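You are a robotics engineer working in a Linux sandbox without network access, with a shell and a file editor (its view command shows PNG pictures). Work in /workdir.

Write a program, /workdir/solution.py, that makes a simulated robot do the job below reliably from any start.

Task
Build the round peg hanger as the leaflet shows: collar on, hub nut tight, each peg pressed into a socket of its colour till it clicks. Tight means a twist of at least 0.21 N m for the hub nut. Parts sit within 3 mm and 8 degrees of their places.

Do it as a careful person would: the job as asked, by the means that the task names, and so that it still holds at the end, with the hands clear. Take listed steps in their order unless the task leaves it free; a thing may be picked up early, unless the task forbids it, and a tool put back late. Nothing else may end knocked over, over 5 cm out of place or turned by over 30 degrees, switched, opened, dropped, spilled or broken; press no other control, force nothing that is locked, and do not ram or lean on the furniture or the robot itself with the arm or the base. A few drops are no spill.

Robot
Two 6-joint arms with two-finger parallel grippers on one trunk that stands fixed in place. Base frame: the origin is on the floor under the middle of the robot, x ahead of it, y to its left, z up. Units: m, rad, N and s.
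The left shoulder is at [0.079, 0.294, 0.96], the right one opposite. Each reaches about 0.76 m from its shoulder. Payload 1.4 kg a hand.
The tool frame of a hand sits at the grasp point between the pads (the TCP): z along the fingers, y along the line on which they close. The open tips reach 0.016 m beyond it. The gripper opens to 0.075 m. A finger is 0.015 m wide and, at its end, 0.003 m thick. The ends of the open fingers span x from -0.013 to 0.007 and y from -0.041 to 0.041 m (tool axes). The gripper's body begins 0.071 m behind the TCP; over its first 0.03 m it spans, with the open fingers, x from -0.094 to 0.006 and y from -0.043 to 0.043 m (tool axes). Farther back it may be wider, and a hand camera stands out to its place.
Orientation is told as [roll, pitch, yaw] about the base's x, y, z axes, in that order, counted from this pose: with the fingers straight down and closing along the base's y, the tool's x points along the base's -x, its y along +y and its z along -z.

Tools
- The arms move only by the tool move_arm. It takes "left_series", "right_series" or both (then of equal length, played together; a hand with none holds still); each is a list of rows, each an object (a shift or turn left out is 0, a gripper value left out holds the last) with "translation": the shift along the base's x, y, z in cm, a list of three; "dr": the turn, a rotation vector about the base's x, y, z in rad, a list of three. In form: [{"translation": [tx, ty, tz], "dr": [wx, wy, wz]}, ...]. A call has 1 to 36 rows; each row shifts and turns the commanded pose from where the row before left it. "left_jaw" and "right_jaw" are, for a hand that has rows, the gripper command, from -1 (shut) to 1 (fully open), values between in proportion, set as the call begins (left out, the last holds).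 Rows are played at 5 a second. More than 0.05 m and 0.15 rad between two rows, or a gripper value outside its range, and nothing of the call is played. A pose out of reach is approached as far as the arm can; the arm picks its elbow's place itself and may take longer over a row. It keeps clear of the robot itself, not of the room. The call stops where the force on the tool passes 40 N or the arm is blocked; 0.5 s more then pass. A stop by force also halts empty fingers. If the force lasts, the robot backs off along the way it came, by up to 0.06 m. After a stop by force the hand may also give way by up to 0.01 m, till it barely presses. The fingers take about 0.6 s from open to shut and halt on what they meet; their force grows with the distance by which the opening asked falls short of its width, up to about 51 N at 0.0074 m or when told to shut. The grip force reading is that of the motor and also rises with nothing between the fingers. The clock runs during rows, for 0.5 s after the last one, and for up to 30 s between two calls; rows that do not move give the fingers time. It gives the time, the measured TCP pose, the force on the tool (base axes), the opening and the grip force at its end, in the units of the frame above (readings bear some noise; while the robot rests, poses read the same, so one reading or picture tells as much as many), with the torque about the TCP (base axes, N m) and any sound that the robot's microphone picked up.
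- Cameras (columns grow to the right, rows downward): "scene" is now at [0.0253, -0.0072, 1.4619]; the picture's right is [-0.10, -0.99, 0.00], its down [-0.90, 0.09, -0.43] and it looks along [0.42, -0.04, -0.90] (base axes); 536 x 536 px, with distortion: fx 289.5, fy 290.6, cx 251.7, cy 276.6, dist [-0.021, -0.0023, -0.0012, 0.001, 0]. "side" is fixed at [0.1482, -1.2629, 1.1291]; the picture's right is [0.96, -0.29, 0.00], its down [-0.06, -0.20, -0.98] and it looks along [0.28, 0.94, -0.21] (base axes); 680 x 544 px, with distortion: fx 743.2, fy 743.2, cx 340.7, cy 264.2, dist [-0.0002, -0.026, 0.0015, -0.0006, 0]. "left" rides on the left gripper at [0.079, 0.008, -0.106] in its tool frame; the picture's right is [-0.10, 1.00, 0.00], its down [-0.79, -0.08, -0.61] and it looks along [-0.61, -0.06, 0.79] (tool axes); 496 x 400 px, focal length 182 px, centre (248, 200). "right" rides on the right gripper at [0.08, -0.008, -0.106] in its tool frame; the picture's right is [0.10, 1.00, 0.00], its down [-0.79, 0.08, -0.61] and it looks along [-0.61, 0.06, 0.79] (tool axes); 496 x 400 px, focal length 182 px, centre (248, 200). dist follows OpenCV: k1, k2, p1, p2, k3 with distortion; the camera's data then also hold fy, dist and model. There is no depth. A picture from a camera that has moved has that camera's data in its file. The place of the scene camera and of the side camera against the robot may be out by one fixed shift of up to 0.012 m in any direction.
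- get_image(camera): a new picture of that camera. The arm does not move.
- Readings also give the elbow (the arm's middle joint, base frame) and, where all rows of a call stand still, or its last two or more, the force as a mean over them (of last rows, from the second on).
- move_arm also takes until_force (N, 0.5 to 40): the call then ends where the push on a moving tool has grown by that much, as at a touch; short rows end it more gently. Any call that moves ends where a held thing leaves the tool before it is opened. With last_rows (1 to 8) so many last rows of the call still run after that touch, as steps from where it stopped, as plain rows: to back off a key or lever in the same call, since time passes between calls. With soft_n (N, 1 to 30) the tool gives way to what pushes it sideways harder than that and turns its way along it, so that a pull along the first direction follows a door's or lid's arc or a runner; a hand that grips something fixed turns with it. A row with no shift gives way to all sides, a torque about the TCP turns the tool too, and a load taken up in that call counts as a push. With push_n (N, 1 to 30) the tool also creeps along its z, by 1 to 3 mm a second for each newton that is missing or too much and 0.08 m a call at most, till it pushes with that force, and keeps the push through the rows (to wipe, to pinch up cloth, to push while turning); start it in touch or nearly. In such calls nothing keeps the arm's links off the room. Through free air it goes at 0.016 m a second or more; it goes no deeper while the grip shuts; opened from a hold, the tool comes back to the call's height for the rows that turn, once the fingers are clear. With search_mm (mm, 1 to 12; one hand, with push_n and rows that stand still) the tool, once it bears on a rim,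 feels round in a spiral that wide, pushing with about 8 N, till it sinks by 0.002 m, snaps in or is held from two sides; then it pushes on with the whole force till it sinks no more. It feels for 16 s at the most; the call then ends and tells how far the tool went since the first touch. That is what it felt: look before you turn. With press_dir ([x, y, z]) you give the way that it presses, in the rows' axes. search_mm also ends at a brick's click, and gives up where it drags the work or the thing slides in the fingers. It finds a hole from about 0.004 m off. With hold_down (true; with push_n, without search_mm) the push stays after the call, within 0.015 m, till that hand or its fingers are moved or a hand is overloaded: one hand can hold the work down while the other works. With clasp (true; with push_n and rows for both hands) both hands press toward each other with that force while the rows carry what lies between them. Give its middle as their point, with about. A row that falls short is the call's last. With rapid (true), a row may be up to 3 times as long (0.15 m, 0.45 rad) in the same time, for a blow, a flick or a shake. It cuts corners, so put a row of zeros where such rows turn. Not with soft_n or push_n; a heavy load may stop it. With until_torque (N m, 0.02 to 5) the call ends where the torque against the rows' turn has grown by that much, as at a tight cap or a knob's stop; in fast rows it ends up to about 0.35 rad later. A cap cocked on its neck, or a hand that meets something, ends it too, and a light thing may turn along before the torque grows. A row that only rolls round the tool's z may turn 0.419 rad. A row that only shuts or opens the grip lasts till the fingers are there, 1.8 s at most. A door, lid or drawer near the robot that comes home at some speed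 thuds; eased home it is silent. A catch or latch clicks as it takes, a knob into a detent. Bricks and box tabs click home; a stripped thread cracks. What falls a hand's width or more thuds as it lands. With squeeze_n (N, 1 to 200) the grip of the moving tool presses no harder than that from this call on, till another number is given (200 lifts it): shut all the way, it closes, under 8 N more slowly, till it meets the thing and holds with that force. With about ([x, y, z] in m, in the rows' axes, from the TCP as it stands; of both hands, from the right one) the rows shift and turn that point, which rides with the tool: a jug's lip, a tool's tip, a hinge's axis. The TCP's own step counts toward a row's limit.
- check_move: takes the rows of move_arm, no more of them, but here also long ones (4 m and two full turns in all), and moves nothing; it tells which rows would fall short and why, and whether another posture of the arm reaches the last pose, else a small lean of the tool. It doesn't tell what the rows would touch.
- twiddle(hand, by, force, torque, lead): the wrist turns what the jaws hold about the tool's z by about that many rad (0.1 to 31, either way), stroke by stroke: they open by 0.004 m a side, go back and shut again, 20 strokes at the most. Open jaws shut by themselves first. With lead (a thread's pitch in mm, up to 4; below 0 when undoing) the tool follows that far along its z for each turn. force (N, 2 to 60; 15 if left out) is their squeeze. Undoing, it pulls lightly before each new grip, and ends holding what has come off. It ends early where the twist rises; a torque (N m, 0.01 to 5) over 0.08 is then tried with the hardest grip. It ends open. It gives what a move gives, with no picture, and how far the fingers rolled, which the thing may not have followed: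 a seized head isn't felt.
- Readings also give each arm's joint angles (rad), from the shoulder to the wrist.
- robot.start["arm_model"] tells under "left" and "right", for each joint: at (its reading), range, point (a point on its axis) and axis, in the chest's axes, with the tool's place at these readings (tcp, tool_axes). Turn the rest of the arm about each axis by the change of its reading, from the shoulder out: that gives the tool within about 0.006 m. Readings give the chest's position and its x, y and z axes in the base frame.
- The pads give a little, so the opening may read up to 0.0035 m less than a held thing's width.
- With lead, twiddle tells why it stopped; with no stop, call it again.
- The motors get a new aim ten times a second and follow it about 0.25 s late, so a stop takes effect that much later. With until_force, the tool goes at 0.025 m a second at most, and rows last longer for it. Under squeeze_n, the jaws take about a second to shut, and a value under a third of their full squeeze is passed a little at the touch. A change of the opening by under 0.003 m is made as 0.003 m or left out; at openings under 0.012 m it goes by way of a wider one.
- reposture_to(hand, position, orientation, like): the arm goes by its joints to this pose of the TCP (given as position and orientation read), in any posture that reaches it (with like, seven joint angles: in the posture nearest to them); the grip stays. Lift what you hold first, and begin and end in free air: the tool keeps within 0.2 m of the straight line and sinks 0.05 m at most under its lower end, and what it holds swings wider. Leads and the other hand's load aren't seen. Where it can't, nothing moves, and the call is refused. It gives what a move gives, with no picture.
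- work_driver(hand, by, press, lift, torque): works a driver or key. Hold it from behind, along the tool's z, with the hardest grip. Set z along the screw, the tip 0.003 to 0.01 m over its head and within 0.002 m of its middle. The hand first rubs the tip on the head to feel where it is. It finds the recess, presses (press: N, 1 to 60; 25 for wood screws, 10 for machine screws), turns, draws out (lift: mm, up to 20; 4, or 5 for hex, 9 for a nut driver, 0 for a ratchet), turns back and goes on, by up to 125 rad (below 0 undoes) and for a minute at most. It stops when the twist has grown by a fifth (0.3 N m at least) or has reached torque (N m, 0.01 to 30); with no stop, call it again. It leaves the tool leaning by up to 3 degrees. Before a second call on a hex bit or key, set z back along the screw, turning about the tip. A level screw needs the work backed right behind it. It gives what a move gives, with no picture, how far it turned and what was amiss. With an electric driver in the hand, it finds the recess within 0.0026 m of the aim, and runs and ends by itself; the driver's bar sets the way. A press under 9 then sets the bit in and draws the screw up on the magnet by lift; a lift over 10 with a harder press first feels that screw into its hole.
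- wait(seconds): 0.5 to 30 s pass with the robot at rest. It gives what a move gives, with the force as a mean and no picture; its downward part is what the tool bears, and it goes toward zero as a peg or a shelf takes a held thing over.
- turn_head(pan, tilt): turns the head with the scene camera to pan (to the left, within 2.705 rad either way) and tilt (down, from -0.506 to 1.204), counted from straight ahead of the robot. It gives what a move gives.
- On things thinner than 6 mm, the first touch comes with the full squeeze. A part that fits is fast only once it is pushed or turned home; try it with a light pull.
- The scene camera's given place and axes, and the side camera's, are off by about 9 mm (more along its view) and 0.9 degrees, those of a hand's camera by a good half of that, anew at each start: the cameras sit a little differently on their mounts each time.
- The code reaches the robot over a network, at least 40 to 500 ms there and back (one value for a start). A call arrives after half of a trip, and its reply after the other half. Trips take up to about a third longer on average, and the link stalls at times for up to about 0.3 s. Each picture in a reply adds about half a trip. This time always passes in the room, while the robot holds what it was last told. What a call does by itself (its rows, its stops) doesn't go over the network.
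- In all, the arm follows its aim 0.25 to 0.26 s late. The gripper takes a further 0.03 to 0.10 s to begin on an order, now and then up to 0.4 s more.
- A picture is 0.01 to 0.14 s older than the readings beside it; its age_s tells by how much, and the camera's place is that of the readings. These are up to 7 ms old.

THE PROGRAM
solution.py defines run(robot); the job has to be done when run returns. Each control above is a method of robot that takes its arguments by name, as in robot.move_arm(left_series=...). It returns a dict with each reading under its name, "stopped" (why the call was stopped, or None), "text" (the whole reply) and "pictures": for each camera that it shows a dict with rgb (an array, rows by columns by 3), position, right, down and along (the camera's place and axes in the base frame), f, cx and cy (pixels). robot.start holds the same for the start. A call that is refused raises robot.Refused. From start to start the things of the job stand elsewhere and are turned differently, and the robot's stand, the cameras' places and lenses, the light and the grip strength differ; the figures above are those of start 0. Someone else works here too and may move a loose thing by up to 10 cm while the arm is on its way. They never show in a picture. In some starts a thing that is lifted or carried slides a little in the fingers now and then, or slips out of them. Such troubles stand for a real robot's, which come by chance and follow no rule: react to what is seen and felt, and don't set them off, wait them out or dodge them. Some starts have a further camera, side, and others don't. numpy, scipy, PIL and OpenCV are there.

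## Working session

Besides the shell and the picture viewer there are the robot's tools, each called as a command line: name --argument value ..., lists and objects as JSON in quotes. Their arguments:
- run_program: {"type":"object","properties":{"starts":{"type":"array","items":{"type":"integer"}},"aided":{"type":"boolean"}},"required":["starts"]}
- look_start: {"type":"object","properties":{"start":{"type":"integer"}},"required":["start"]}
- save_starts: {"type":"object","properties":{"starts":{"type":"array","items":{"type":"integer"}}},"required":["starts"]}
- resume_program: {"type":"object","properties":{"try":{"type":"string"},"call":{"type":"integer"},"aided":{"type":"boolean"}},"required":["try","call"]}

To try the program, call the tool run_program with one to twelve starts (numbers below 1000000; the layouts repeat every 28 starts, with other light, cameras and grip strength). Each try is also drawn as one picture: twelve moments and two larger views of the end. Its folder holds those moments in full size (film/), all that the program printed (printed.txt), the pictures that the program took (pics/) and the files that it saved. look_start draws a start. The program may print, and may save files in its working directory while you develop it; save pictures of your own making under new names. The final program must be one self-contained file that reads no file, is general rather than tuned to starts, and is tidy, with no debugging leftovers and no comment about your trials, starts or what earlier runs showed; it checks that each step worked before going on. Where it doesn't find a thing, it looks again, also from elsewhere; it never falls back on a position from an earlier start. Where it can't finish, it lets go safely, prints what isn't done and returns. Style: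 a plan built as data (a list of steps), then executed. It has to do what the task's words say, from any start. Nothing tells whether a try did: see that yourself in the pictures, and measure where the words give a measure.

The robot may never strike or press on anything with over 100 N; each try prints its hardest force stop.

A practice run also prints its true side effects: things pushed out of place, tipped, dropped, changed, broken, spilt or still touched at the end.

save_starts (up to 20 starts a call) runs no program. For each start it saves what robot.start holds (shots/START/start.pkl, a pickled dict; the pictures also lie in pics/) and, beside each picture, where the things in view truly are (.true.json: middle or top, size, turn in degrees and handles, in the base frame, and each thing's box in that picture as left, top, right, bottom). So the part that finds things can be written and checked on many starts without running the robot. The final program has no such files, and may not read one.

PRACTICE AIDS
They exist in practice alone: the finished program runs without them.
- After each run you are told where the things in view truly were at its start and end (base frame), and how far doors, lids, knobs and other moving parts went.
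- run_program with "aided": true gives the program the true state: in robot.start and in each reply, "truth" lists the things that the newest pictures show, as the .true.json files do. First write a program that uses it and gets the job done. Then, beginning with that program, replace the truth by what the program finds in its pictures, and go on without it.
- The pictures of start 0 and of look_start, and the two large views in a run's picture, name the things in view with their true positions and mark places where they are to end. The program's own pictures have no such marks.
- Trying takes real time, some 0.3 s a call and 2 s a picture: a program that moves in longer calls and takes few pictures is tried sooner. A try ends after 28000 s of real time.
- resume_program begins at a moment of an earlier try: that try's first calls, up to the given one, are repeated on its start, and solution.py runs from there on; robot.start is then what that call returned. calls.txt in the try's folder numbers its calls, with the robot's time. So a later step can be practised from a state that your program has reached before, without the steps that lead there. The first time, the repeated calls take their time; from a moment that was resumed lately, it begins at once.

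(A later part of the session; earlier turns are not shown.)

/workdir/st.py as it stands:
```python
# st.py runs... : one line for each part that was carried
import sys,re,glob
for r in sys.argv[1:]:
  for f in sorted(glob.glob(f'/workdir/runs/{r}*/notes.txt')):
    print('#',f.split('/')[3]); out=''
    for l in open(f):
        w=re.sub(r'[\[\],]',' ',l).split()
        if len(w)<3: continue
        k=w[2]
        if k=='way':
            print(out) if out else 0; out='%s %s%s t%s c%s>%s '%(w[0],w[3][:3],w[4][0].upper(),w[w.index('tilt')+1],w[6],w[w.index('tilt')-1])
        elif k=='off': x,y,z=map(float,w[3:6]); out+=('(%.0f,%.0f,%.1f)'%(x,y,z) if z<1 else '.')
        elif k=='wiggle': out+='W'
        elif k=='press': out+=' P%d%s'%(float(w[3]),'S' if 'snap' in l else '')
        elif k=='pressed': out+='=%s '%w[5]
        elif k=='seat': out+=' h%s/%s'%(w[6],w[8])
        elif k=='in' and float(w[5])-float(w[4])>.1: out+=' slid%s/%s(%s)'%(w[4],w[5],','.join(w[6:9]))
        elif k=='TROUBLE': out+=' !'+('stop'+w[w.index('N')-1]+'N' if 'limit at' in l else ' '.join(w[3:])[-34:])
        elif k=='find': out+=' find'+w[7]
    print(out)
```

run_program --starts '[504,507,508,509,511,513,518,519,524,525,529,530]' --aided true

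```text
start 504: the program ran to its end; ended at 1064 s after 763 calls; force stops 0; side effects: none; picture: runs/027_start504/film.png
truly, at the start (base frame, m): hub collar middle [0.459, 0.07, 0.756], turned 108.0 degrees; hub nut middle [0.595, -0.477, 0.756], turned 36.0 degrees; hanger peg middle [0.465, 0.122, 0.785], turned -90.0 degrees; hanger peg middle [0.465, -0.377, 0.785], turned -90.0 degrees; hanger peg middle [0.545, 0.232, 0.785], turned -90.0 degrees; hanger peg middle [0.465, 0.177, 0.785], turned -90.0 degrees; hanger peg middle [0.465, -0.432, 0.785], turned -90.0 degrees; hanger peg middle [0.545, 0.122, 0.785], turned -90.0 degrees; hanger peg middle [0.465, 0.232, 0.785], turned -90.0 degrees; hanger peg middle [0.465, -0.322, 0.785], turned -90.0 degrees; hanger peg middle [0.545, -0.377, 0.785], turned -90.0 degrees; hanger peg middle [0.545, 0.177, 0.785], turned -90.0 degrees; hanger peg middle [0.545, -0.432, 0.785], turned -90.0 degrees; hanger peg middle [0.545, -0.322, 0.785], turned -90.0 degrees; large hanger peg middle [0.625, 0.122, 0.792], turned -90.0 degrees; large hanger peg middle [0.625, 0.177, 0.792], turned -90.0 degrees
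truly, at the end (base frame, m): hub collar middle [0.528, -0.099, 0.768], turned 11.0 degrees; hub nut middle [0.528, -0.099, 0.784], turned 48.0 degrees; hanger peg middle [0.656, -0.096, 0.789], turned -89.0 degrees; hanger peg middle [0.419, -0.166, 0.789], turned -89.0 degrees; hanger peg middle [0.589, 0.013, 0.789], turned -88.0 degrees; hanger peg middle [0.531, -0.227, 0.789], turned -88.0 degrees; hanger peg middle [0.595, -0.208, 0.789], turned -89.0 degrees; hanger peg middle [0.415, -0.038, 0.789], turned -89.0 degrees; hanger peg middle [0.4, -0.102, 0.789], turned -89.0 degrees; hanger peg middle [0.461, 0.01, 0.789], turned -89.0 degrees; hanger peg middle [0.64, -0.16, 0.789], turned -88.0 degrees; hanger peg middle [0.525, 0.029, 0.789], turned -89.0 degrees; hanger peg middle [0.637, -0.032, 0.789], turned -88.0 degrees; hanger peg middle [0.467, -0.211, 0.789], turned -89.0 degrees; large hanger peg middle [0.47, -0.135, 0.797], turned -88.0 degrees; large hanger peg middle [0.468, -0.067, 0.797], turned -89.0 degrees
The hanger is built.
calls 763 sim s 1063.5 real s 1999

start 507: the program ran to its end; ended at 937 s after 681 calls; force stops 0; side effects: none; picture: runs/027_start507/film.png
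truly, at the start (base frame, m): hub collar middle [0.537, 0.184, 0.756], turned -132.0 degrees; hub nut middle [0.422, -0.388, 0.752], turned -33.0 degrees; hanger peg middle [0.315, 0.222, 0.785], turned -90.0 degrees; hanger peg middle [0.315, -0.277, 0.785], turned -90.0 degrees; hanger peg middle [0.395, 0.332, 0.785], turned -90.0 degrees; hanger peg middle [0.315, 0.277, 0.785], turned -90.0 degrees; hanger peg middle [0.315, -0.332, 0.785], turned -90.0 degrees; hanger peg middle [0.395, 0.222, 0.785], turned -90.0 degrees; hanger peg middle [0.315, 0.332, 0.785], turned -90.0 degrees; hanger peg middle [0.315, -0.222, 0.785], turned -90.0 degrees; hanger peg middle [0.395, -0.277, 0.785], turned -90.0 degrees; hanger peg middle [0.395, 0.277, 0.785], turned -90.0 degrees; hanger peg middle [0.395, -0.332, 0.785], turned -90.0 degrees; hanger peg middle [0.395, -0.222, 0.785], turned -90.0 degrees; large hanger peg middle [0.475, 0.222, 0.792], turned -90.0 degrees; large hanger peg middle [0.475, 0.277, 0.792], turned -90.0 degrees
truly, at the end (base frame, m): hub collar middle [0.385, -0.003, 0.768], turned -132.0 degrees; hub nut middle [0.385, -0.002, 0.784], turned 98.0 degrees; hanger peg middle [0.386, 0.126, 0.789], turned -91.0 degrees; hanger peg middle [0.273, -0.066, 0.789], turned -91.0 degrees; hanger peg middle [0.274, 0.062, 0.789], turned 90.0 degrees; hanger peg middle [0.384, -0.13, 0.789], turned -90.0 degrees; hanger peg middle [0.321, 0.109, 0.789], turned -91.0 degrees; hanger peg middle [0.449, 0.108, 0.789], turned -91.0 degrees; hanger peg middle [0.257, -0.001, 0.789], turned 89.0 degrees; hanger peg middle [0.496, 0.061, 0.789], turned -89.0 degrees; hanger peg middle [0.495, -0.067, 0.789], turned -90.0 degrees; hanger peg middle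 [0.513, -0.003, 0.789], turned -91.0 degrees; hanger peg middle [0.448, -0.114, 0.789], turned -90.0 degrees; hanger peg middle [0.32, -0.112, 0.789], turned -91.0 degrees; large hanger peg middle [0.326, 0.032, 0.797], turned -91.0 degrees; large hanger peg middle [0.443, -0.037, 0.797], turned -90.0 degrees
The hanger is built.
calls 681 sim s 937.5 real s 1786

start 508: the program ran to its end; ended at 1094 s after 808 calls; force stops 1, the hardest at 40 N; side effects: none; picture: runs/027_start508/film.png
truly, at the start (base frame, m): hub collar middle [0.428, 0.168, 0.756], turned -90.0 degrees; hub nut middle [0.42, -0.286, 0.756], turned -115.0 degrees; hanger peg middle [0.465, 0.222, 0.785], turned -90.0 degrees; hanger peg middle [0.465, -0.277, 0.785], turned -90.0 degrees; hanger peg middle [0.545, 0.332, 0.785], turned -90.0 degrees; hanger peg middle [0.465, 0.277, 0.785], turned -90.0 degrees; hanger peg middle [0.465, -0.332, 0.785], turned -90.0 degrees; hanger peg middle [0.545, 0.222, 0.785], turned -90.0 degrees; hanger peg middle [0.465, 0.332, 0.785], turned -90.0 degrees; hanger peg middle [0.465, -0.222, 0.785], turned -90.0 degrees; hanger peg middle [0.545, -0.277, 0.785], turned -90.0 degrees; hanger peg middle [0.545, 0.277, 0.785], turned -90.0 degrees; hanger peg middle [0.545, -0.332, 0.785], turned -90.0 degrees; hanger peg middle [0.545, -0.222, 0.785], turned -90.0 degrees; large hanger peg middle [0.625, 0.222, 0.792], turned -90.0 degrees; large hanger peg middle [0.625, 0.277, 0.792], turned -90.0 degrees
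truly, at the end (base frame, m): hub collar middle [0.536, 0.005, 0.768], turned -138.0 degrees; hub nut middle [0.536, 0.005, 0.784], turned -110.0 degrees; hanger peg middle [0.536, 0.133, 0.789], turned -90.0 degrees; hanger peg middle [0.647, 0.07, 0.789], turned -90.0 degrees; hanger peg middle [0.425, 0.07, 0.789], turned -91.0 degrees; hanger peg middle [0.408, 0.005, 0.789], turned -90.0 degrees; hanger peg middle [0.425, -0.059, 0.789], turned -89.0 degrees; hanger peg middle [0.6, 0.116, 0.789], turned -90.0 degrees; hanger peg middle [0.664, 0.005, 0.789], turned -90.0 degrees; hanger peg middle [0.472, 0.116, 0.789], turned -91.0 degrees; hanger peg middle [0.472, -0.106, 0.789], turned -89.0 degrees; hanger peg middle [0.536, -0.123, 0.789], turned -90.0 degrees; hanger peg middle [0.6, -0.105, 0.789], turned -89.0 degrees; hanger peg middle [0.647, -0.059, 0.789], turned -91.0 degrees; large hanger peg middle [0.595, 0.039, 0.797], turned -90.0 degrees; large hanger peg middle [0.536, 0.073, 0.797], turned -90.0 degrees
The hanger is built.
calls 808 sim s 1094.0 real s 2044

start 509: the program ran to its end; ended at 1613 s after 1521 calls; force stops 0; side effects: hanger peg17 is still touched; picture: runs/027_start509/film.png
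truly, at the start (base frame, m): hub collar middle [0.271, 0.072, 0.756], turned -21.0 degrees; hub nut middle [0.4, -0.576, 0.748], turned 23.0 degrees; hanger peg middle [0.315, 0.072, 0.785], turned -90.0 degrees; hanger peg middle [0.315, -0.427, 0.785], turned -90.0 degrees; hanger peg middle [0.395, 0.182, 0.785], turned -90.0 degrees; hanger peg middle [0.315, 0.127, 0.785], turned -90.0 degrees; hanger peg middle [0.315, -0.482, 0.785], turned -90.0 degrees; hanger peg middle [0.395, 0.072, 0.785], turned -90.0 degrees; hanger peg middle [0.315, 0.182, 0.785], turned -90.0 degrees; hanger peg middle [0.315, -0.372, 0.785], turned -90.0 degrees; hanger peg middle [0.395, -0.427, 0.785], turned -90.0 degrees; hanger peg middle [0.395, 0.127, 0.785], turned -90.0 degrees; hanger peg middle [0.395, -0.482, 0.785], turned -90.0 degrees; hanger peg middle [0.395, -0.372, 0.785], turned -90.0 degrees; large hanger peg middle [0.475, 0.072, 0.792], turned -90.0 degrees; large hanger peg middle [0.475, 0.127, 0.792], turned -90.0 degrees
truly, at the end (base frame, m): hub collar middle [0.381, -0.15, 0.768], turned -162.0 degrees; hub nut middle [0.381, -0.15, 0.784], turned -3.0 degrees; hanger peg middle [0.315, 0.072, 0.785], turned -90.0 degrees; hanger peg middle [0.315, -0.427, 0.785], turned -90.0 degrees; hanger peg middle [0.395, 0.182, 0.785], turned -90.0 degrees; hanger peg middle [0.315, 0.127, 0.785], turned -90.0 degrees; hanger peg middle [0.315, -0.482, 0.785], turned -90.0 degrees; hanger peg middle [0.395, 0.072, 0.785], turned -90.0 degrees; hanger peg middle [0.315, 0.182, 0.785], turned -90.0 degrees; hanger peg middle [0.315, -0.372, 0.785], turned -90.0 degrees; hanger peg middle [0.395, -0.427, 0.785], turned -90.0 degrees; hanger peg middle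 [0.395, 0.127, 0.785], turned -90.0 degrees; hanger peg middle [0.395, -0.482, 0.785], turned -90.0 degrees; hanger peg middle [0.395, -0.372, 0.785], turned -90.0 degrees; large hanger peg middle [0.439, -0.186, 0.797], turned -92.0 degrees; large hanger peg middle [0.384, -0.082, 0.797], turned -92.0 degrees
Not done: white peg 6, red peg 1, red peg 2, red peg 3, red peg 4, yellow peg 1, yellow peg 2, yellow peg 3, yellow peg 4, blue peg 1, blue peg 2, blue peg 3, blue peg 4, hands clear
calls 1521 sim s 1612.9 real s 4443

start 511: the program ran to its end; ended at 946 s after 679 calls; force stops 0; side effects: none; picture: runs/027_start511/film.png
truly, at the start (base frame, m): hub collar middle [0.278, 0.168, 0.756], turned -90.0 degrees; hub nut middle [0.527, -0.396, 0.754], turned -3.0 degrees; hanger peg middle [0.315, 0.222, 0.785], turned -90.0 degrees; hanger peg middle [0.315, -0.277, 0.785], turned -90.0 degrees; hanger peg middle [0.395, 0.332, 0.785], turned -90.0 degrees; hanger peg middle [0.315, 0.277, 0.785], turned -90.0 degrees; hanger peg middle [0.315, -0.332, 0.785], turned -90.0 degrees; hanger peg middle [0.395, 0.222, 0.785], turned -90.0 degrees; hanger peg middle [0.315, 0.332, 0.785], turned -90.0 degrees; hanger peg middle [0.315, -0.222, 0.785], turned -90.0 degrees; hanger peg middle [0.395, -0.277, 0.785], turned -90.0 degrees; hanger peg middle [0.395, 0.277, 0.785], turned -90.0 degrees; hanger peg middle [0.395, -0.332, 0.785], turned -90.0 degrees; hanger peg middle [0.395, -0.222, 0.785], turned -90.0 degrees; large hanger peg middle [0.475, 0.222, 0.792], turned -90.0 degrees; large hanger peg middle [0.475, 0.277, 0.792], turned -90.0 degrees
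truly, at the end (base frame, m): hub collar middle [0.38, -0.004, 0.768], turned -77.0 degrees; hub nut middle [0.38, -0.004, 0.784], turned 4.0 degrees; hanger peg middle [0.252, -0.004, 0.789], turned -90.0 degrees; hanger peg middle [0.316, 0.107, 0.789], turned -90.0 degrees; hanger peg middle [0.269, 0.06, 0.789], turned 89.0 degrees; hanger peg middle [0.38, 0.124, 0.789], turned -91.0 degrees; hanger peg middle [0.269, -0.068, 0.789], turned 90.0 degrees; hanger peg middle [0.444, 0.107, 0.789], turned -90.0 degrees; hanger peg middle [0.508, -0.004, 0.789], turned -90.0 degrees; hanger peg middle [0.491, 0.06, 0.789], turned -90.0 degrees; hanger peg middle [0.491, -0.068, 0.789], turned -90.0 degrees; hanger peg middle [0.38, -0.132, 0.789], turned -90.0 degrees; hanger peg middle [0.444, -0.115, 0.789], turned -90.0 degrees; hanger peg middle [0.316, -0.114, 0.789], turned -90.0 degrees; large hanger peg middle [0.321, 0.03, 0.797], turned -91.0 degrees; large hanger peg middle [0.439, 0.03, 0.797], turned -90.0 degrees
The hanger is built.
calls 679 sim s 945.8 real s 1893

start 513: the program ran to its end; ended at 1233 s after 721 calls; force stops 1, the hardest at 40 N; side effects: none; picture: runs/027_start513/film.png
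truly, at the start (base frame, m): hub collar middle [0.574, 0.171, 0.756], turned -157.0 degrees; hub nut middle [0.32, -0.296, 0.754], turned -92.0 degrees; hanger peg middle [0.415, 0.222, 0.785], turned -90.0 degrees; hanger peg middle [0.415, -0.277, 0.785], turned -90.0 degrees; hanger peg middle [0.495, 0.332, 0.785], turned -90.0 degrees; hanger peg middle [0.415, 0.277, 0.785], turned -90.0 degrees; hanger peg middle [0.415, -0.332, 0.785], turned -90.0 degrees; hanger peg middle [0.495, 0.222, 0.785], turned -90.0 degrees; hanger peg middle [0.415, 0.332, 0.785], turned -90.0 degrees; hanger peg middle [0.415, -0.222, 0.785], turned -90.0 degrees; hanger peg middle [0.495, -0.277, 0.785], turned -90.0 degrees; hanger peg middle [0.495, 0.277, 0.785], turned -90.0 degrees; hanger peg middle [0.495, -0.332, 0.785], turned -90.0 degrees; hanger peg middle [0.495, -0.222, 0.785], turned -90.0 degrees; large hanger peg middle [0.575, 0.222, 0.792], turned -90.0 degrees; large hanger peg middle [0.575, 0.277, 0.792], turned -90.0 degrees
truly, at the end (base frame, m): hub collar middle [0.479, -0.008, 0.768], turned 120.0 degrees; hub nut middle [0.479, -0.008, 0.784], turned -93.0 degrees; hanger peg middle [0.485, 0.12, 0.789], turned -93.0 degrees; hanger peg middle [0.365, -0.066, 0.789], turned -94.0 degrees; hanger peg middle [0.548, 0.1, 0.789], turned -94.0 degrees; hanger peg middle [0.351, -0.002, 0.789], turned -93.0 degrees; hanger peg middle [0.537, -0.121, 0.789], turned -93.0 degrees; hanger peg middle [0.371, 0.062, 0.789], turned -93.0 degrees; hanger peg middle [0.607, -0.014, 0.789], turned -93.0 degrees; hanger peg middle [0.42, 0.106, 0.789], turned -93.0 degrees; hanger peg middle [0.587, -0.077, 0.789], turned -93.0 degrees; hanger peg middle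 [0.473, -0.136, 0.789], turned -93.0 degrees; hanger peg middle [0.593, 0.051, 0.789], turned -93.0 degrees; hanger peg middle [0.409, -0.115, 0.789], turned -93.0 degrees; large hanger peg middle [0.482, 0.06, 0.797], turned -93.0 degrees; large hanger peg middle [0.418, -0.039, 0.797], turned -93.0 degrees
The hanger is built.
calls 721 sim s 1232.5 real s 2214

start 518: the program ran to its end; ended at 1441 s after 864 calls; force stops 0; side effects: none; picture: runs/027_start518/film.png
truly, at the start (base frame, m): hub collar middle [0.215, 0.125, 0.756], turned 95.0 degrees; hub nut middle [0.288, -0.439, 0.752], turned -163.0 degrees; hanger peg middle [0.265, 0.172, 0.785], turned -90.0 degrees; hanger peg middle [0.265, -0.327, 0.785], turned -90.0 degrees; hanger peg middle [0.345, 0.282, 0.785], turned -90.0 degrees; hanger peg middle [0.265, 0.227, 0.785], turned -90.0 degrees; hanger peg middle [0.265, -0.382, 0.785], turned -90.0 degrees; hanger peg middle [0.345, 0.172, 0.785], turned -90.0 degrees; hanger peg middle [0.265, 0.282, 0.785], turned -90.0 degrees; hanger peg middle [0.265, -0.272, 0.785], turned -90.0 degrees; hanger peg middle [0.345, -0.327, 0.785], turned -90.0 degrees; hanger peg middle [0.345, 0.227, 0.785], turned -90.0 degrees; hanger peg middle [0.345, -0.382, 0.785], turned -90.0 degrees; hanger peg middle [0.345, -0.272, 0.785], turned -90.0 degrees; large hanger peg middle [0.425, 0.172, 0.792], turned -90.0 degrees; large hanger peg middle [0.425, 0.227, 0.792], turned -90.0 degrees
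truly, at the end (base frame, m): hub collar middle [0.303, -0.041, 0.768], turned 102.0 degrees; hub nut middle [0.303, -0.041, 0.784], turned 8.0 degrees; hanger peg middle [0.296, -0.169, 0.789], turned -93.0 degrees; hanger peg middle [0.189, -0.099, 0.789], turned -93.0 degrees; hanger peg middle [0.195, 0.028, 0.789], turned -93.0 degrees; hanger peg middle [0.175, -0.034, 0.789], turned -92.0 degrees; hanger peg middle [0.245, 0.073, 0.789], turned 87.0 degrees; hanger peg middle [0.373, 0.066, 0.789], turned -93.0 degrees; hanger peg middle [0.31, 0.087, 0.789], turned -93.0 degrees; hanger peg middle [0.361, -0.155, 0.789], turned -93.0 degrees; hanger peg middle [0.233, -0.148, 0.789], turned -93.0 degrees; hanger peg middle [0.431, -0.048, 0.789], turned -93.0 degrees; hanger peg middle [0.417, 0.017, 0.789], turned -93.0 degrees; hanger peg middle [0.41, -0.111, 0.789], turned -92.0 degrees; large hanger peg middle [0.306, 0.027, 0.797], turned -93.0 degrees; large hanger peg middle [0.363, -0.01, 0.797], turned -93.0 degrees
The hanger is built.
calls 864 sim s 1440.6 real s 2664

start 519: the program ran to its end; ended at 1134 s after 920 calls; force stops 1, the hardest at 40 N; side effects: none; picture: runs/027_start519/film.png
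truly, at the start (base frame, m): hub collar middle [0.378, 0.079, 0.756], turned 69.0 degrees; hub nut middle [0.354, -0.407, 0.756], turned -65.0 degrees; hanger peg middle [0.415, 0.122, 0.785], turned -90.0 degrees; hanger peg middle [0.415, -0.377, 0.785], turned -90.0 degrees; hanger peg middle [0.495, 0.232, 0.785], turned -90.0 degrees; hanger peg middle [0.415, 0.177, 0.785], turned -90.0 degrees; hanger peg middle [0.415, -0.432, 0.785], turned -90.0 degrees; hanger peg middle [0.495, 0.122, 0.785], turned -90.0 degrees; hanger peg middle [0.415, 0.232, 0.785], turned -90.0 degrees; hanger peg middle [0.415, -0.322, 0.785], turned -90.0 degrees; hanger peg middle [0.495, -0.377, 0.785], turned -90.0 degrees; hanger peg middle [0.495, 0.177, 0.785], turned -90.0 degrees; hanger peg middle [0.495, -0.432, 0.785], turned -90.0 degrees; hanger peg middle [0.495, -0.322, 0.785], turned -90.0 degrees; large hanger peg middle [0.575, 0.122, 0.792], turned -90.0 degrees; large hanger peg middle [0.575, 0.177, 0.792], turned -90.0 degrees
truly, at the end (base frame, m): hub collar middle [0.49, -0.102, 0.768], turned 13.0 degrees; hub nut middle [0.49, -0.102, 0.784], turned 145.0 degrees; hanger peg middle [0.476, -0.23, 0.79], turned -95.0 degrees; hanger peg middle [0.373, -0.154, 0.789], turned 83.0 degrees; hanger peg middle [0.565, 0.001, 0.789], turned -96.0 degrees; hanger peg middle [0.617, -0.117, 0.789], turned -96.0 degrees; hanger peg middle [0.438, 0.015, 0.789], turned -96.0 degrees; hanger peg middle [0.387, -0.026, 0.789], turned -96.0 degrees; hanger peg middle [0.504, 0.025, 0.789], turned -97.0 degrees; hanger peg middle [0.541, -0.22, 0.789], turned -96.0 degrees; hanger peg middle [0.593, -0.178, 0.789], turned -96.0 degrees; hanger peg middle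 [0.363, -0.088, 0.789], turned -97.0 degrees; hanger peg middle [0.607, -0.051, 0.789], turned -97.0 degrees; hanger peg middle [0.414, -0.206, 0.789], turned -96.0 degrees; large hanger peg middle [0.497, -0.035, 0.797], turned -96.0 degrees; large hanger peg middle [0.428, -0.13, 0.797], turned -96.0 degrees
The hanger is built.
calls 920 sim s 1133.9 real s 2365

start 524: the program ran to its end; ended at 1145 s after 768 calls; force stops 0; side effects: none; picture: runs/027_start524/film.png
truly, at the start (base frame, m): hub collar middle [0.378, 0.218, 0.756], turned -90.0 degrees; hub nut middle [0.49, -0.341, 0.751], turned -135.0 degrees; hanger peg middle [0.415, 0.272, 0.785], turned -90.0 degrees; hanger peg middle [0.415, -0.227, 0.785], turned -90.0 degrees; hanger peg middle [0.495, 0.382, 0.785], turned -90.0 degrees; hanger peg middle [0.415, 0.327, 0.785], turned -90.0 degrees; hanger peg middle [0.415, -0.282, 0.785], turned -90.0 degrees; hanger peg middle [0.495, 0.272, 0.785], turned -90.0 degrees; hanger peg middle [0.415, 0.382, 0.785], turned -90.0 degrees; hanger peg middle [0.415, -0.172, 0.785], turned -90.0 degrees; hanger peg middle [0.495, -0.227, 0.785], turned -90.0 degrees; hanger peg middle [0.495, 0.327, 0.785], turned -90.0 degrees; hanger peg middle [0.495, -0.282, 0.785], turned -90.0 degrees; hanger peg middle [0.495, -0.172, 0.785], turned -90.0 degrees; large hanger peg middle [0.575, 0.272, 0.792], turned -90.0 degrees; large hanger peg middle [0.575, 0.327, 0.792], turned -90.0 degrees
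truly, at the end (base frame, m): hub collar middle [0.49, 0.049, 0.768], turned 91.0 degrees; hub nut middle [0.49, 0.049, 0.784], turned 133.0 degrees; hanger peg middle [0.49, 0.177, 0.789], turned -90.0 degrees; hanger peg middle [0.379, -0.015, 0.789], turned -90.0 degrees; hanger peg middle [0.379, 0.113, 0.789], turned -90.0 degrees; hanger peg middle [0.362, 0.049, 0.789], turned -89.0 degrees; hanger peg middle [0.554, -0.062, 0.789], turned -90.0 degrees; hanger peg middle [0.554, 0.16, 0.789], turned -89.0 degrees; hanger peg middle [0.49, -0.079, 0.789], turned -90.0 degrees; hanger peg middle [0.601, 0.113, 0.789], turned -90.0 degrees; hanger peg middle [0.426, -0.062, 0.789], turned -90.0 degrees; hanger peg middle [0.618, 0.049, 0.789], turned -89.0 degrees; hanger peg middle [0.426, 0.16, 0.789], turned -90.0 degrees; hanger peg middle [0.601, -0.015, 0.789], turned -89.0 degrees; large hanger peg middle [0.49, 0.117, 0.797], turned -89.0 degrees; large hanger peg middle [0.549, 0.083, 0.797], turned -90.0 degrees
The hanger is built.
calls 768 sim s 1144.8 real s 2128

start 525: the program ran to its end; ended at 261 s after 116 calls; force stops 0; side effects: none; picture: runs/027_start525/film.png
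truly, at the start (base frame, m): hub collar middle [0.228, 0.018, 0.756], turned -90.0 degrees; hub nut middle [0.181, -0.353, 0.752], turned -88.0 degrees; hanger peg middle [0.265, 0.072, 0.785], turned -90.0 degrees; hanger peg middle [0.265, -0.427, 0.785], turned -90.0 degrees; hanger peg middle [0.345, 0.182, 0.785], turned -90.0 degrees; hanger peg middle [0.265, 0.127, 0.785], turned -90.0 degrees; hanger peg middle [0.265, -0.482, 0.785], turned -90.0 degrees; hanger peg middle [0.345, 0.072, 0.785], turned -90.0 degrees; hanger peg middle [0.265, 0.182, 0.785], turned -90.0 degrees; hanger peg middle [0.265, -0.372, 0.785], turned -90.0 degrees; hanger peg middle [0.345, -0.427, 0.785], turned -90.0 degrees; hanger peg middle [0.345, 0.127, 0.785], turned -90.0 degrees; hanger peg middle [0.345, -0.482, 0.785], turned -90.0 degrees; hanger peg middle [0.345, -0.372, 0.785], turned -90.0 degrees; large hanger peg middle [0.425, 0.072, 0.792], turned -90.0 degrees; large hanger peg middle [0.425, 0.127, 0.792], turned -90.0 degrees
truly, at the end (base frame, m): hub collar middle [0.339, -0.15, 0.768], turned 49.0 degrees; hub nut middle [0.181, -0.353, 0.752], turned -88.0 degrees; hanger peg middle [0.264, 0.072, 0.785], turned -90.0 degrees; hanger peg middle [0.264, -0.427, 0.785], turned -90.0 degrees; hanger peg middle [0.345, 0.182, 0.785], turned -90.0 degrees; hanger peg middle [0.264, 0.127, 0.785], turned -90.0 degrees; hanger peg middle [0.264, -0.482, 0.785], turned -90.0 degrees; hanger peg middle [0.345, 0.072, 0.785], turned -90.0 degrees; hanger peg middle [0.264, 0.182, 0.785], turned -90.0 degrees; hanger peg middle [0.264, -0.373, 0.785], turned -85.0 degrees; hanger peg middle [0.345, -0.427, 0.785], turned -90.0 degrees; hanger peg middle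 [0.345, 0.127, 0.785], turned -90.0 degrees; hanger peg middle [0.345, -0.482, 0.785], turned -90.0 degrees; hanger peg middle [0.345, -0.372, 0.785], turned -90.0 degrees; large hanger peg middle [0.424, 0.072, 0.792], turned -90.0 degrees; large hanger peg middle [0.424, 0.127, 0.792], turned -90.0 degrees
Not done: hub nut on, hub nut tight, white peg 1, white peg 2, white peg 3, white peg 4, white peg 5, white peg 6, red peg 1, red peg 2, red peg 3, red peg 4, yellow peg 1, yellow peg 2, yellow peg 3, yellow peg 4, blue peg 1, blue peg 2, blue peg 3, blue peg 4, hands clear
calls 116 sim s 261.2 real s 479

start 529: the program ran to its end; ended at 995 s after 713 calls; force stops 0; side effects: none; picture: runs/027_start529/film.png
truly, at the start (base frame, m): hub collar middle [0.278, 0.018, 0.756], turned -90.0 degrees; hub nut middle [0.229, -0.327, 0.751], turned -77.0 degrees; hanger peg middle [0.315, 0.072, 0.785], turned -90.0 degrees; hanger peg middle [0.315, -0.427, 0.785], turned -90.0 degrees; hanger peg middle [0.395, 0.182, 0.785], turned -90.0 degrees; hanger peg middle [0.315, 0.127, 0.785], turned -90.0 degrees; hanger peg middle [0.315, -0.482, 0.785], turned -90.0 degrees; hanger peg middle [0.395, 0.072, 0.785], turned -90.0 degrees; hanger peg middle [0.315, 0.182, 0.785], turned -90.0 degrees; hanger peg middle [0.315, -0.372, 0.785], turned -90.0 degrees; hanger peg middle [0.395, -0.427, 0.785], turned -90.0 degrees; hanger peg middle [0.395, 0.127, 0.785], turned -90.0 degrees; hanger peg middle [0.395, -0.482, 0.785], turned -90.0 degrees; hanger peg middle [0.395, -0.372, 0.785], turned -90.0 degrees; large hanger peg middle [0.475, 0.072, 0.792], turned -90.0 degrees; large hanger peg middle [0.475, 0.127, 0.792],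 turned -90.0 degrees
truly, at the end (base frame, m): hub collar middle [0.388, -0.153, 0.768], turned 50.0 degrees; hub nut middle [0.388, -0.153, 0.784], turned -4.0 degrees; hanger peg middle [0.387, -0.025, 0.789], turned -89.0 degrees; hanger peg middle [0.323, -0.043, 0.789], turned -89.0 degrees; hanger peg middle [0.277, -0.09, 0.789], turned -89.0 degrees; hanger peg middle [0.39, -0.281, 0.789], turned -90.0 degrees; hanger peg middle [0.498, -0.088, 0.789], turned -89.0 degrees; hanger peg middle [0.5, -0.216, 0.789], turned -89.0 degrees; hanger peg middle [0.26, -0.154, 0.789], turned -89.0 degrees; hanger peg middle [0.278, -0.218, 0.789], turned 90.0 degrees; hanger peg middle [0.451, -0.041, 0.789], turned -89.0 degrees; hanger peg middle [0.516, -0.151, 0.789], turned -90.0 degrees; hanger peg middle [0.453, -0.263, 0.789], turned -89.0 degrees; hanger peg middle [0.325, -0.264, 0.789], turned -90.0 degrees; large hanger peg middle [0.448, -0.186, 0.797], turned -90.0 degrees; large hanger peg middle [0.388, -0.085, 0.797], turned -89.0 degrees
The hanger is built.
calls 713 sim s 995.1 real s 1921

start 530: the program ran to its end; ended at 971 s after 677 calls; force stops 0; side effects: none; picture: runs/027_start530/film.png
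truly, at the start (base frame, m): hub collar middle [0.378, 0.118, 0.756], turned -90.0 degrees; hub nut middle [0.563, -0.223, 0.756], turned -92.0 degrees; hanger peg middle [0.415, 0.172, 0.785], turned -90.0 degrees; hanger peg middle [0.415, -0.327, 0.785], turned -90.0 degrees; hanger peg middle [0.495, 0.282, 0.785], turned -90.0 degrees; hanger peg middle [0.415, 0.227, 0.785], turned -90.0 degrees; hanger peg middle [0.415, -0.382, 0.785], turned -90.0 degrees; hanger peg middle [0.495, 0.172, 0.785], turned -90.0 degrees; hanger peg middle [0.415, 0.282, 0.785], turned -90.0 degrees; hanger peg middle [0.415, -0.272, 0.785], turned -90.0 degrees; hanger peg middle [0.495, -0.327, 0.785], turned -90.0 degrees; hanger peg middle [0.495, 0.227, 0.785], turned -90.0 degrees; hanger peg middle [0.495, -0.382, 0.785], turned -90.0 degrees; hanger peg middle [0.495, -0.272, 0.785], turned -90.0 degrees; large hanger peg middle [0.575, 0.172, 0.792], turned -90.0 degrees; large hanger peg middle [0.575, 0.227, 0.792], turned -90.0 degrees
truly, at the end (base frame, m): hub collar middle [0.485, -0.046, 0.768], turned -137.0 degrees; hub nut middle [0.485, -0.046, 0.784], turned 69.0 degrees; hanger peg middle [0.492, -0.173, 0.789], turned -87.0 degrees; hanger peg middle [0.378, -0.116, 0.789], turned -87.0 degrees; hanger peg middle [0.542, 0.069, 0.789], turned -86.0 degrees; hanger peg middle [0.613, -0.039, 0.789], turned -86.0 degrees; hanger peg middle [0.415, 0.062, 0.789], turned -87.0 degrees; hanger peg middle [0.37, 0.013, 0.789], turned -87.0 degrees; hanger peg middle [0.357, -0.053, 0.789], turned -87.0 degrees; hanger peg middle [0.592, 0.024, 0.789], turned -88.0 degrees; hanger peg middle [0.599, -0.103, 0.789], turned -87.0 degrees; hanger peg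 middle [0.478, 0.082, 0.789], turned -88.0 degrees; hanger peg middle [0.555, -0.153, 0.789], turned -87.0 degrees; hanger peg middle [0.427, -0.16, 0.789], turned -87.0 degrees; large hanger peg middle [0.542, -0.008, 0.797], turned -87.0 degrees; large hanger peg middle [0.481, 0.022, 0.797], turned -87.0 degrees
The hanger is built.
calls 677 sim s 970.8 real s 1860
```

```bash
cd /workdir; for d in runs/027_*; do echo $d $(grep -c TROUBLE $d/notes.txt); grep -E "TROUBLE|stopped" $d/notes.txt | cut -c1-170 | head -12; done
```

```text
runs/027_start504 0
481   718 reply move_arm {'heard': 'snap', 'stopped in row 11 (right hand)': 'the arm was blocked; the commanded pose is now the measured one'}
runs/027_start507 0
runs/027_start508 2
133   213 TROUBLE something keeps the left hand from its place
559   778 TROUBLE the left camera does not make out the work
642   889 reply move_arm {'heard': 'snap', 'stopped in row 7 (left hand)': 'the force on the tool passed its limit at 40 N (the readings are from after the stop); the com
runs/027_start509 6
794   969 TROUBLE the white part does not go in
990  1145 TROUBLE the white part does not go in
1156  1291 TROUBLE the white part does not go in
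1307  1420 TROUBLE the white part does not go in
1412  1513 TROUBLE the white part does not go in
1518  1605 TROUBLE the white part does not go in
runs/027_start511 0
runs/027_start513 1
 53   109 TROUBLE right hand out of reach, approached as far as the arm can
395   726 reply move_arm {'heard': 'snap', 'stopped in row 8 (right hand)': 'the force on the tool passed its limit at 40 N (the readings are from after the stop); the co
runs/027_start518 3
493   896 TROUBLE right hand out of reach, approached as far as the arm can
543   968 TROUBLE right hand out of reach, approached as far as the arm can
715  1214 TROUBLE right hand out of reach, approached as far as the arm can
runs/027_start519 1
662   846 TROUBLE right hand out of reach, approached as far as the arm can
914  1124 reply move_arm {'heard': 'snap', 'stopped in row 8 (left hand)': 'the force on the tool passed its limit at 40 N (the readings are from after the stop); the com
runs/027_start524 0
runs/027_start525 6
 58   136 TROUBLE something keeps the right hand from its place
 73   163 TROUBLE something keeps the right hand from its place
 81   184 TROUBLE something keeps the right hand from its place
 96   211 TROUBLE something keeps the right hand from its place
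104   231 TROUBLE something keeps the right hand from its place
113   252 TROUBLE something keeps the right hand from its place
runs/027_start529 0
runs/027_start530 0
```

```bash
cd /workdir && python3 st.py 027_start509 | cut -c1-250 | head -40; cat n.sh; cat v/show.py
```

```text
# 027_start509
 find0.78 find0.84
16 colR t10 c2.4>0 ..(-1,-1,-6.8) P3(-1,-1,-31.8)=-0.3  h-0.8/0.49 find0.91 find0.89
48 nutR t0 c0.3>1 ..(-1,-1,-4.9) P3(-1,-1,-8.1)=0.4  h-0.2/0.66
200 whiR t35 c0.4>19 ......(-6,-2,0.4)......(-6,-2,0.4)......(-6,-2,0.4)W(-2,-2,-0.7) P14S h0.4/0.49
263 whiL t35 c0.5>14 ...(0,1,-0.8) P14S h2.0/0.52
290 whiL t20 c0.0>15 ..(-0,0,-0.8) P14S h3.2/0.50
313 whiR t15 c0.3>18 ......(-7,-2,0.5)......(-6,-2,0.5)......(-9,-2,0.5)W(-5,-0,0.4) P14(-5,-0,0.3)=10.3 ......(-9,-2,0.5)......(-7,-2,0.5)......(-7,-2,0.5)W(-5,-1,0.3) P14(-5,-1,0.3)=10.3 ......(-10,-3,0.2)......(-8,-2,0.2)......(-10,-2,0.2)W(-5,-1,
477 whiR t5 c0.1>16 ......(-5,-3,0.3)......(-4,-3,0.3)...(-2,-1,-0.4)W(-1,-1,-1.0) P14S h3.2/0.39
535 whiR t10 c0.1>17 ......(-5,-2,0.0)......(-7,-3,0.1)......(-4,-2,0.0)W(-4,-3,-0.0) P14(-4,-3,0.1)=10.1 ......(-5,-2,0.0)......(-6,-2,0.1)......(-4,-1,-0.1)W(-6,-2,-0.1) P14(-6,-2,-0.0)=10. ......(-8,-3,-0.3)......(-6,-2,-0.3)......(-6,-3,-0.1)W(-5
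796 whiR t10 c4.7>17 ......(-3,-2,-0.2)......(-4,-2,-0.3)......(-5,-3,-0.2)W(-4,-2,-0.3) P14(-4,-2,-0.4)=9.6 ......(-6,-2,-0.2)......(-5,-2,-0.3)...(-3,-1,-0.3)W(-2,-3,-0.4) P14(-2,-3,-0.3)=9.7 ......(-7,-3,-0.5)......(-6,-2,-0.2)......(-5,-2,-0.3)..
992 whiR t10 c9.4>17 ......(-5,-2,-0.4)......(-4,-2,-0.4)......(-4,-2,-0.5)W(-4,-2,-0.6) P14(-4,-2,-0.5)=9.5 ......(-8,-3,-0.5)......(-6,-3,-0.5)......(-8,-4,-0.4)W(-7,-5,-0.7)......(-8,-4,-0.8)......(-11,-5,-5.3)......(-9,-3,-1.2)......(-9,-3,-5.4) 
1158 whiR t10 c14.3>17 ......(-8,-4,-0.5)......(-6,-2,-0.6) P14(-5,-2,-0.6)=9.4 ......(-7,-3,-0.5)......(-8,-3,-0.8)......(-6,-2,-0.5)......(-4,-2,-0.5) P14(-4,-2,-0.4)=9.6 ......(-7,-3,-0.9)......(-2,-1,-0.4)......(-7,-3,-5.2) !the white part does n
1309 whiR t10 c19.4>17 ......(-5,-2,-0.6) P14(-5,-2,-0.6)=9.4 ......(-6,-2,-0.6) P14(-6,-2,-0.7)=9.3 ......(-7,-3,-0.9)......(-10,-4,-4.6)......(-8,-4,-1.1)....(-7,-3,-6.5) !the white part does not go in
1414 whiR t10 c24.4>17 ......(-8,-3,-0.7)......(-8,-4,-0.6)......(-10,-4,-1.0)......(-6,-2,-0.7) P14(-6,-2,-0.6)=9.4 ......(-8,-4,-1.1)......(-9,-3,-6.0) !the white part does not go in
#!/bin/bash
# n.sh run from to [grep -v pattern]: the notes between two calls
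awk -v a=$2 -v b=$3 '$1>=a && $1<=b' /workdir/runs/$1*/notes.txt | grep -v -E "${4:-zzzz}" | sed 's/  */ /g; s/\[ /[/g; s/; the commanded.*//; s/(the readings.*//' | cut -c1-${W:-170}
# show.py run radius_mm cols calls... : crops round the held part (or the TCP) with the model's outline
D=load(sys.argv[1]); rad=float(sys.argv[2])/1000; cols=int(sys.argv[3]); last={n:b for c,n,b in D['sights']}; ims=[]; size=1280//cols
for n in map(int,sys.argv[4:]):
    n=min((k for k in last if k is not None and k>=n)); s=revive(last[n],D['pictures'][n]); part=[p for p in s.work.parts if s.arm is not None and p.on is s.arm]
    if rad>0 and s.arm is not None:
        w=s.view.window(apply(s.arm.mount@part[0].pose,part[0].shape.middle*.5) if part else apply(s.arm.mount,np.array([0,0,.02])),rad)
    else: w=s.view
    k=size/w.w; im=cv2.resize(np.clip(w.rgb*110/max(np.median(w.rgb),60),0,255).astype(np.uint8),None,fx=k,fy=k,interpolation=cv2.INTER_CUBIC)
    things=[(a,T,[0] if b or a[0][0] not in('hand','unknown') else []) for a,T,b in s.scene(s.poses)[0]]
    for u,v in (w.pixels(Painting(w,things).edges(2)[0])+.5)*k-.5: im[int(round(v)),int(round(u))]=(255,0,255) if rad<=0 else (255,255,255)
    cv2.putText(im,'%d'%n,(1,11),0,.45,(255,255,0)); ims.append(im)
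sheet(ims,'v/a.png',cols)
```

```bash
cd /workdir && ./n.sh 027_start509 195 262 " look " | head -70; ./n.sh 027_start509 0 16 | head -20
```

```text
200 376 head [440 229] [589 338] wheel [-6.2 -1.5 -36.7]
200 376 == white peg 1
200 376 way white right cost 0.4 [85. 222. 12.] to wheel 19 tilt 35 hold [-2.5 0. 58.3]
206 388 nudge [-1. -1.3 -8.2] -> [0.5 2.9 -0.8]
207 389 nudge [0.5 2.9 -0.8] -> [1.1 1.5 -0.8]
209 390 grip width 16.2 [2. 2.5 -0. -19.3 -8.7 -11.3]
214 399 in hand 0.48 0.55 [-11.4 7.2 215. ] aside -1.0
216 402 off [-3.6 -2.8 2.8] lean [1. 0.2]
218 403 off [-3.1 -1.7 2.1] lean [1. 0.2]
220 404 off [-2.9 -1. 2.1] lean [0.9 -0.1]
222 406 off [-2.9 -1. 2.1] lean [0.9 -0.1]
224 407 off [-2.8 -0.9 2.2] lean [0.9 -0.1]
226 408 off [-2.8 -0.9 2.2] lean [0.9 -0.1]
228 411 off [-5.8 -1.9 0.4] lean [1.5 0.2]
230 412 off [-2.2 -1.1 3.8] lean [0.8 0.3]
232 414 off [-1.5 0. 4.4] lean [0.7 0.1]
234 415 off [-1.4 -0.4 4.5] lean [0.7 0.2]
236 417 off [-1.4 -0.6 4.6] lean [0.7 0.3]
238 418 off [-1.3 -0.5 4.7] lean [0.7 0.4]
240 419 off [-1.2 -0.5 4.9] lean [0.7 0.4]
242 422 off [-5.5 -2. 0.4] lean [1.7 0.7]
244 423 off [-5.5 -0.5 1.4] lean [1.3 0.3]
246 425 off [-2.1 0.3 2.5] lean [0.7 0. ]
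248 426 off [-2.6 -0.8 2.4] lean [0.8 0.4]
250 427 off [-2.5 -1. 2.5] lean [0.7 0.5]
252 429 off [-2.4 -0.9 2.5] lean [0.7 0.5]
254 430 off [-2.4 -0.9 2.6] lean [0.7 0.5]
256 432 off [-5.7 -2.1 0.4] lean [1.5 0.8]
256 432 wiggle
258 438 off [-2.1 -1.7 -0.7] lean [0.4 0.3]
260 441 reply move_arm {'heard': 'snap'}
260 441 press 14.0 snap [-1.6, -0.4, 3.8]
 0 0 == finding the work
 4 4 bench [358.5 -165.2 748.7 0. 0. 1.8] cnyyyrrrybbbrbwwwwww
 6 9 mounts [-0.4 1.4 2.6 0.1 1.3 1.2] [89.9 86.7]
 7 9 look 0 [310 828] [359 970] jump [-30. -17.8 -1.2] wheel [0.3 0.1 -0.3]
 10 19 mounts [-1. 1.7 -5.6 -1.2 1.6 -5.2] [84.2 81. ]
 11 19 look 0 [354 648] [411 839] jump [-28.4 -5.5 -2.1] wheel [1.1 -0.2 3.6]
 11 19 == collar on
 13 24 look 0 [334 33] [413 38] jump [0. -0.5 0. ] wheel [0.7 0.7 4.5]
 13 24 find collar [-120. 220.] fit 0.78 [-118.8 222.4 8. ] axis [0. 0. 100.]
 16 38 look 0 [535 458] [590 509] jump [-4.7 -3.8 -0.8] wheel [0.1 -0.3 -0.1]
 16 38 find collar [-120. 220.] fit 0.84 [-118.6 222.1 8. ] axis [0. 0. 100.] two
 16 38 way collar right cost 2.4 [-118.6 222.1 0. ] to wheel 0 tilt 10 hold [1.2 0. 17.9]
```

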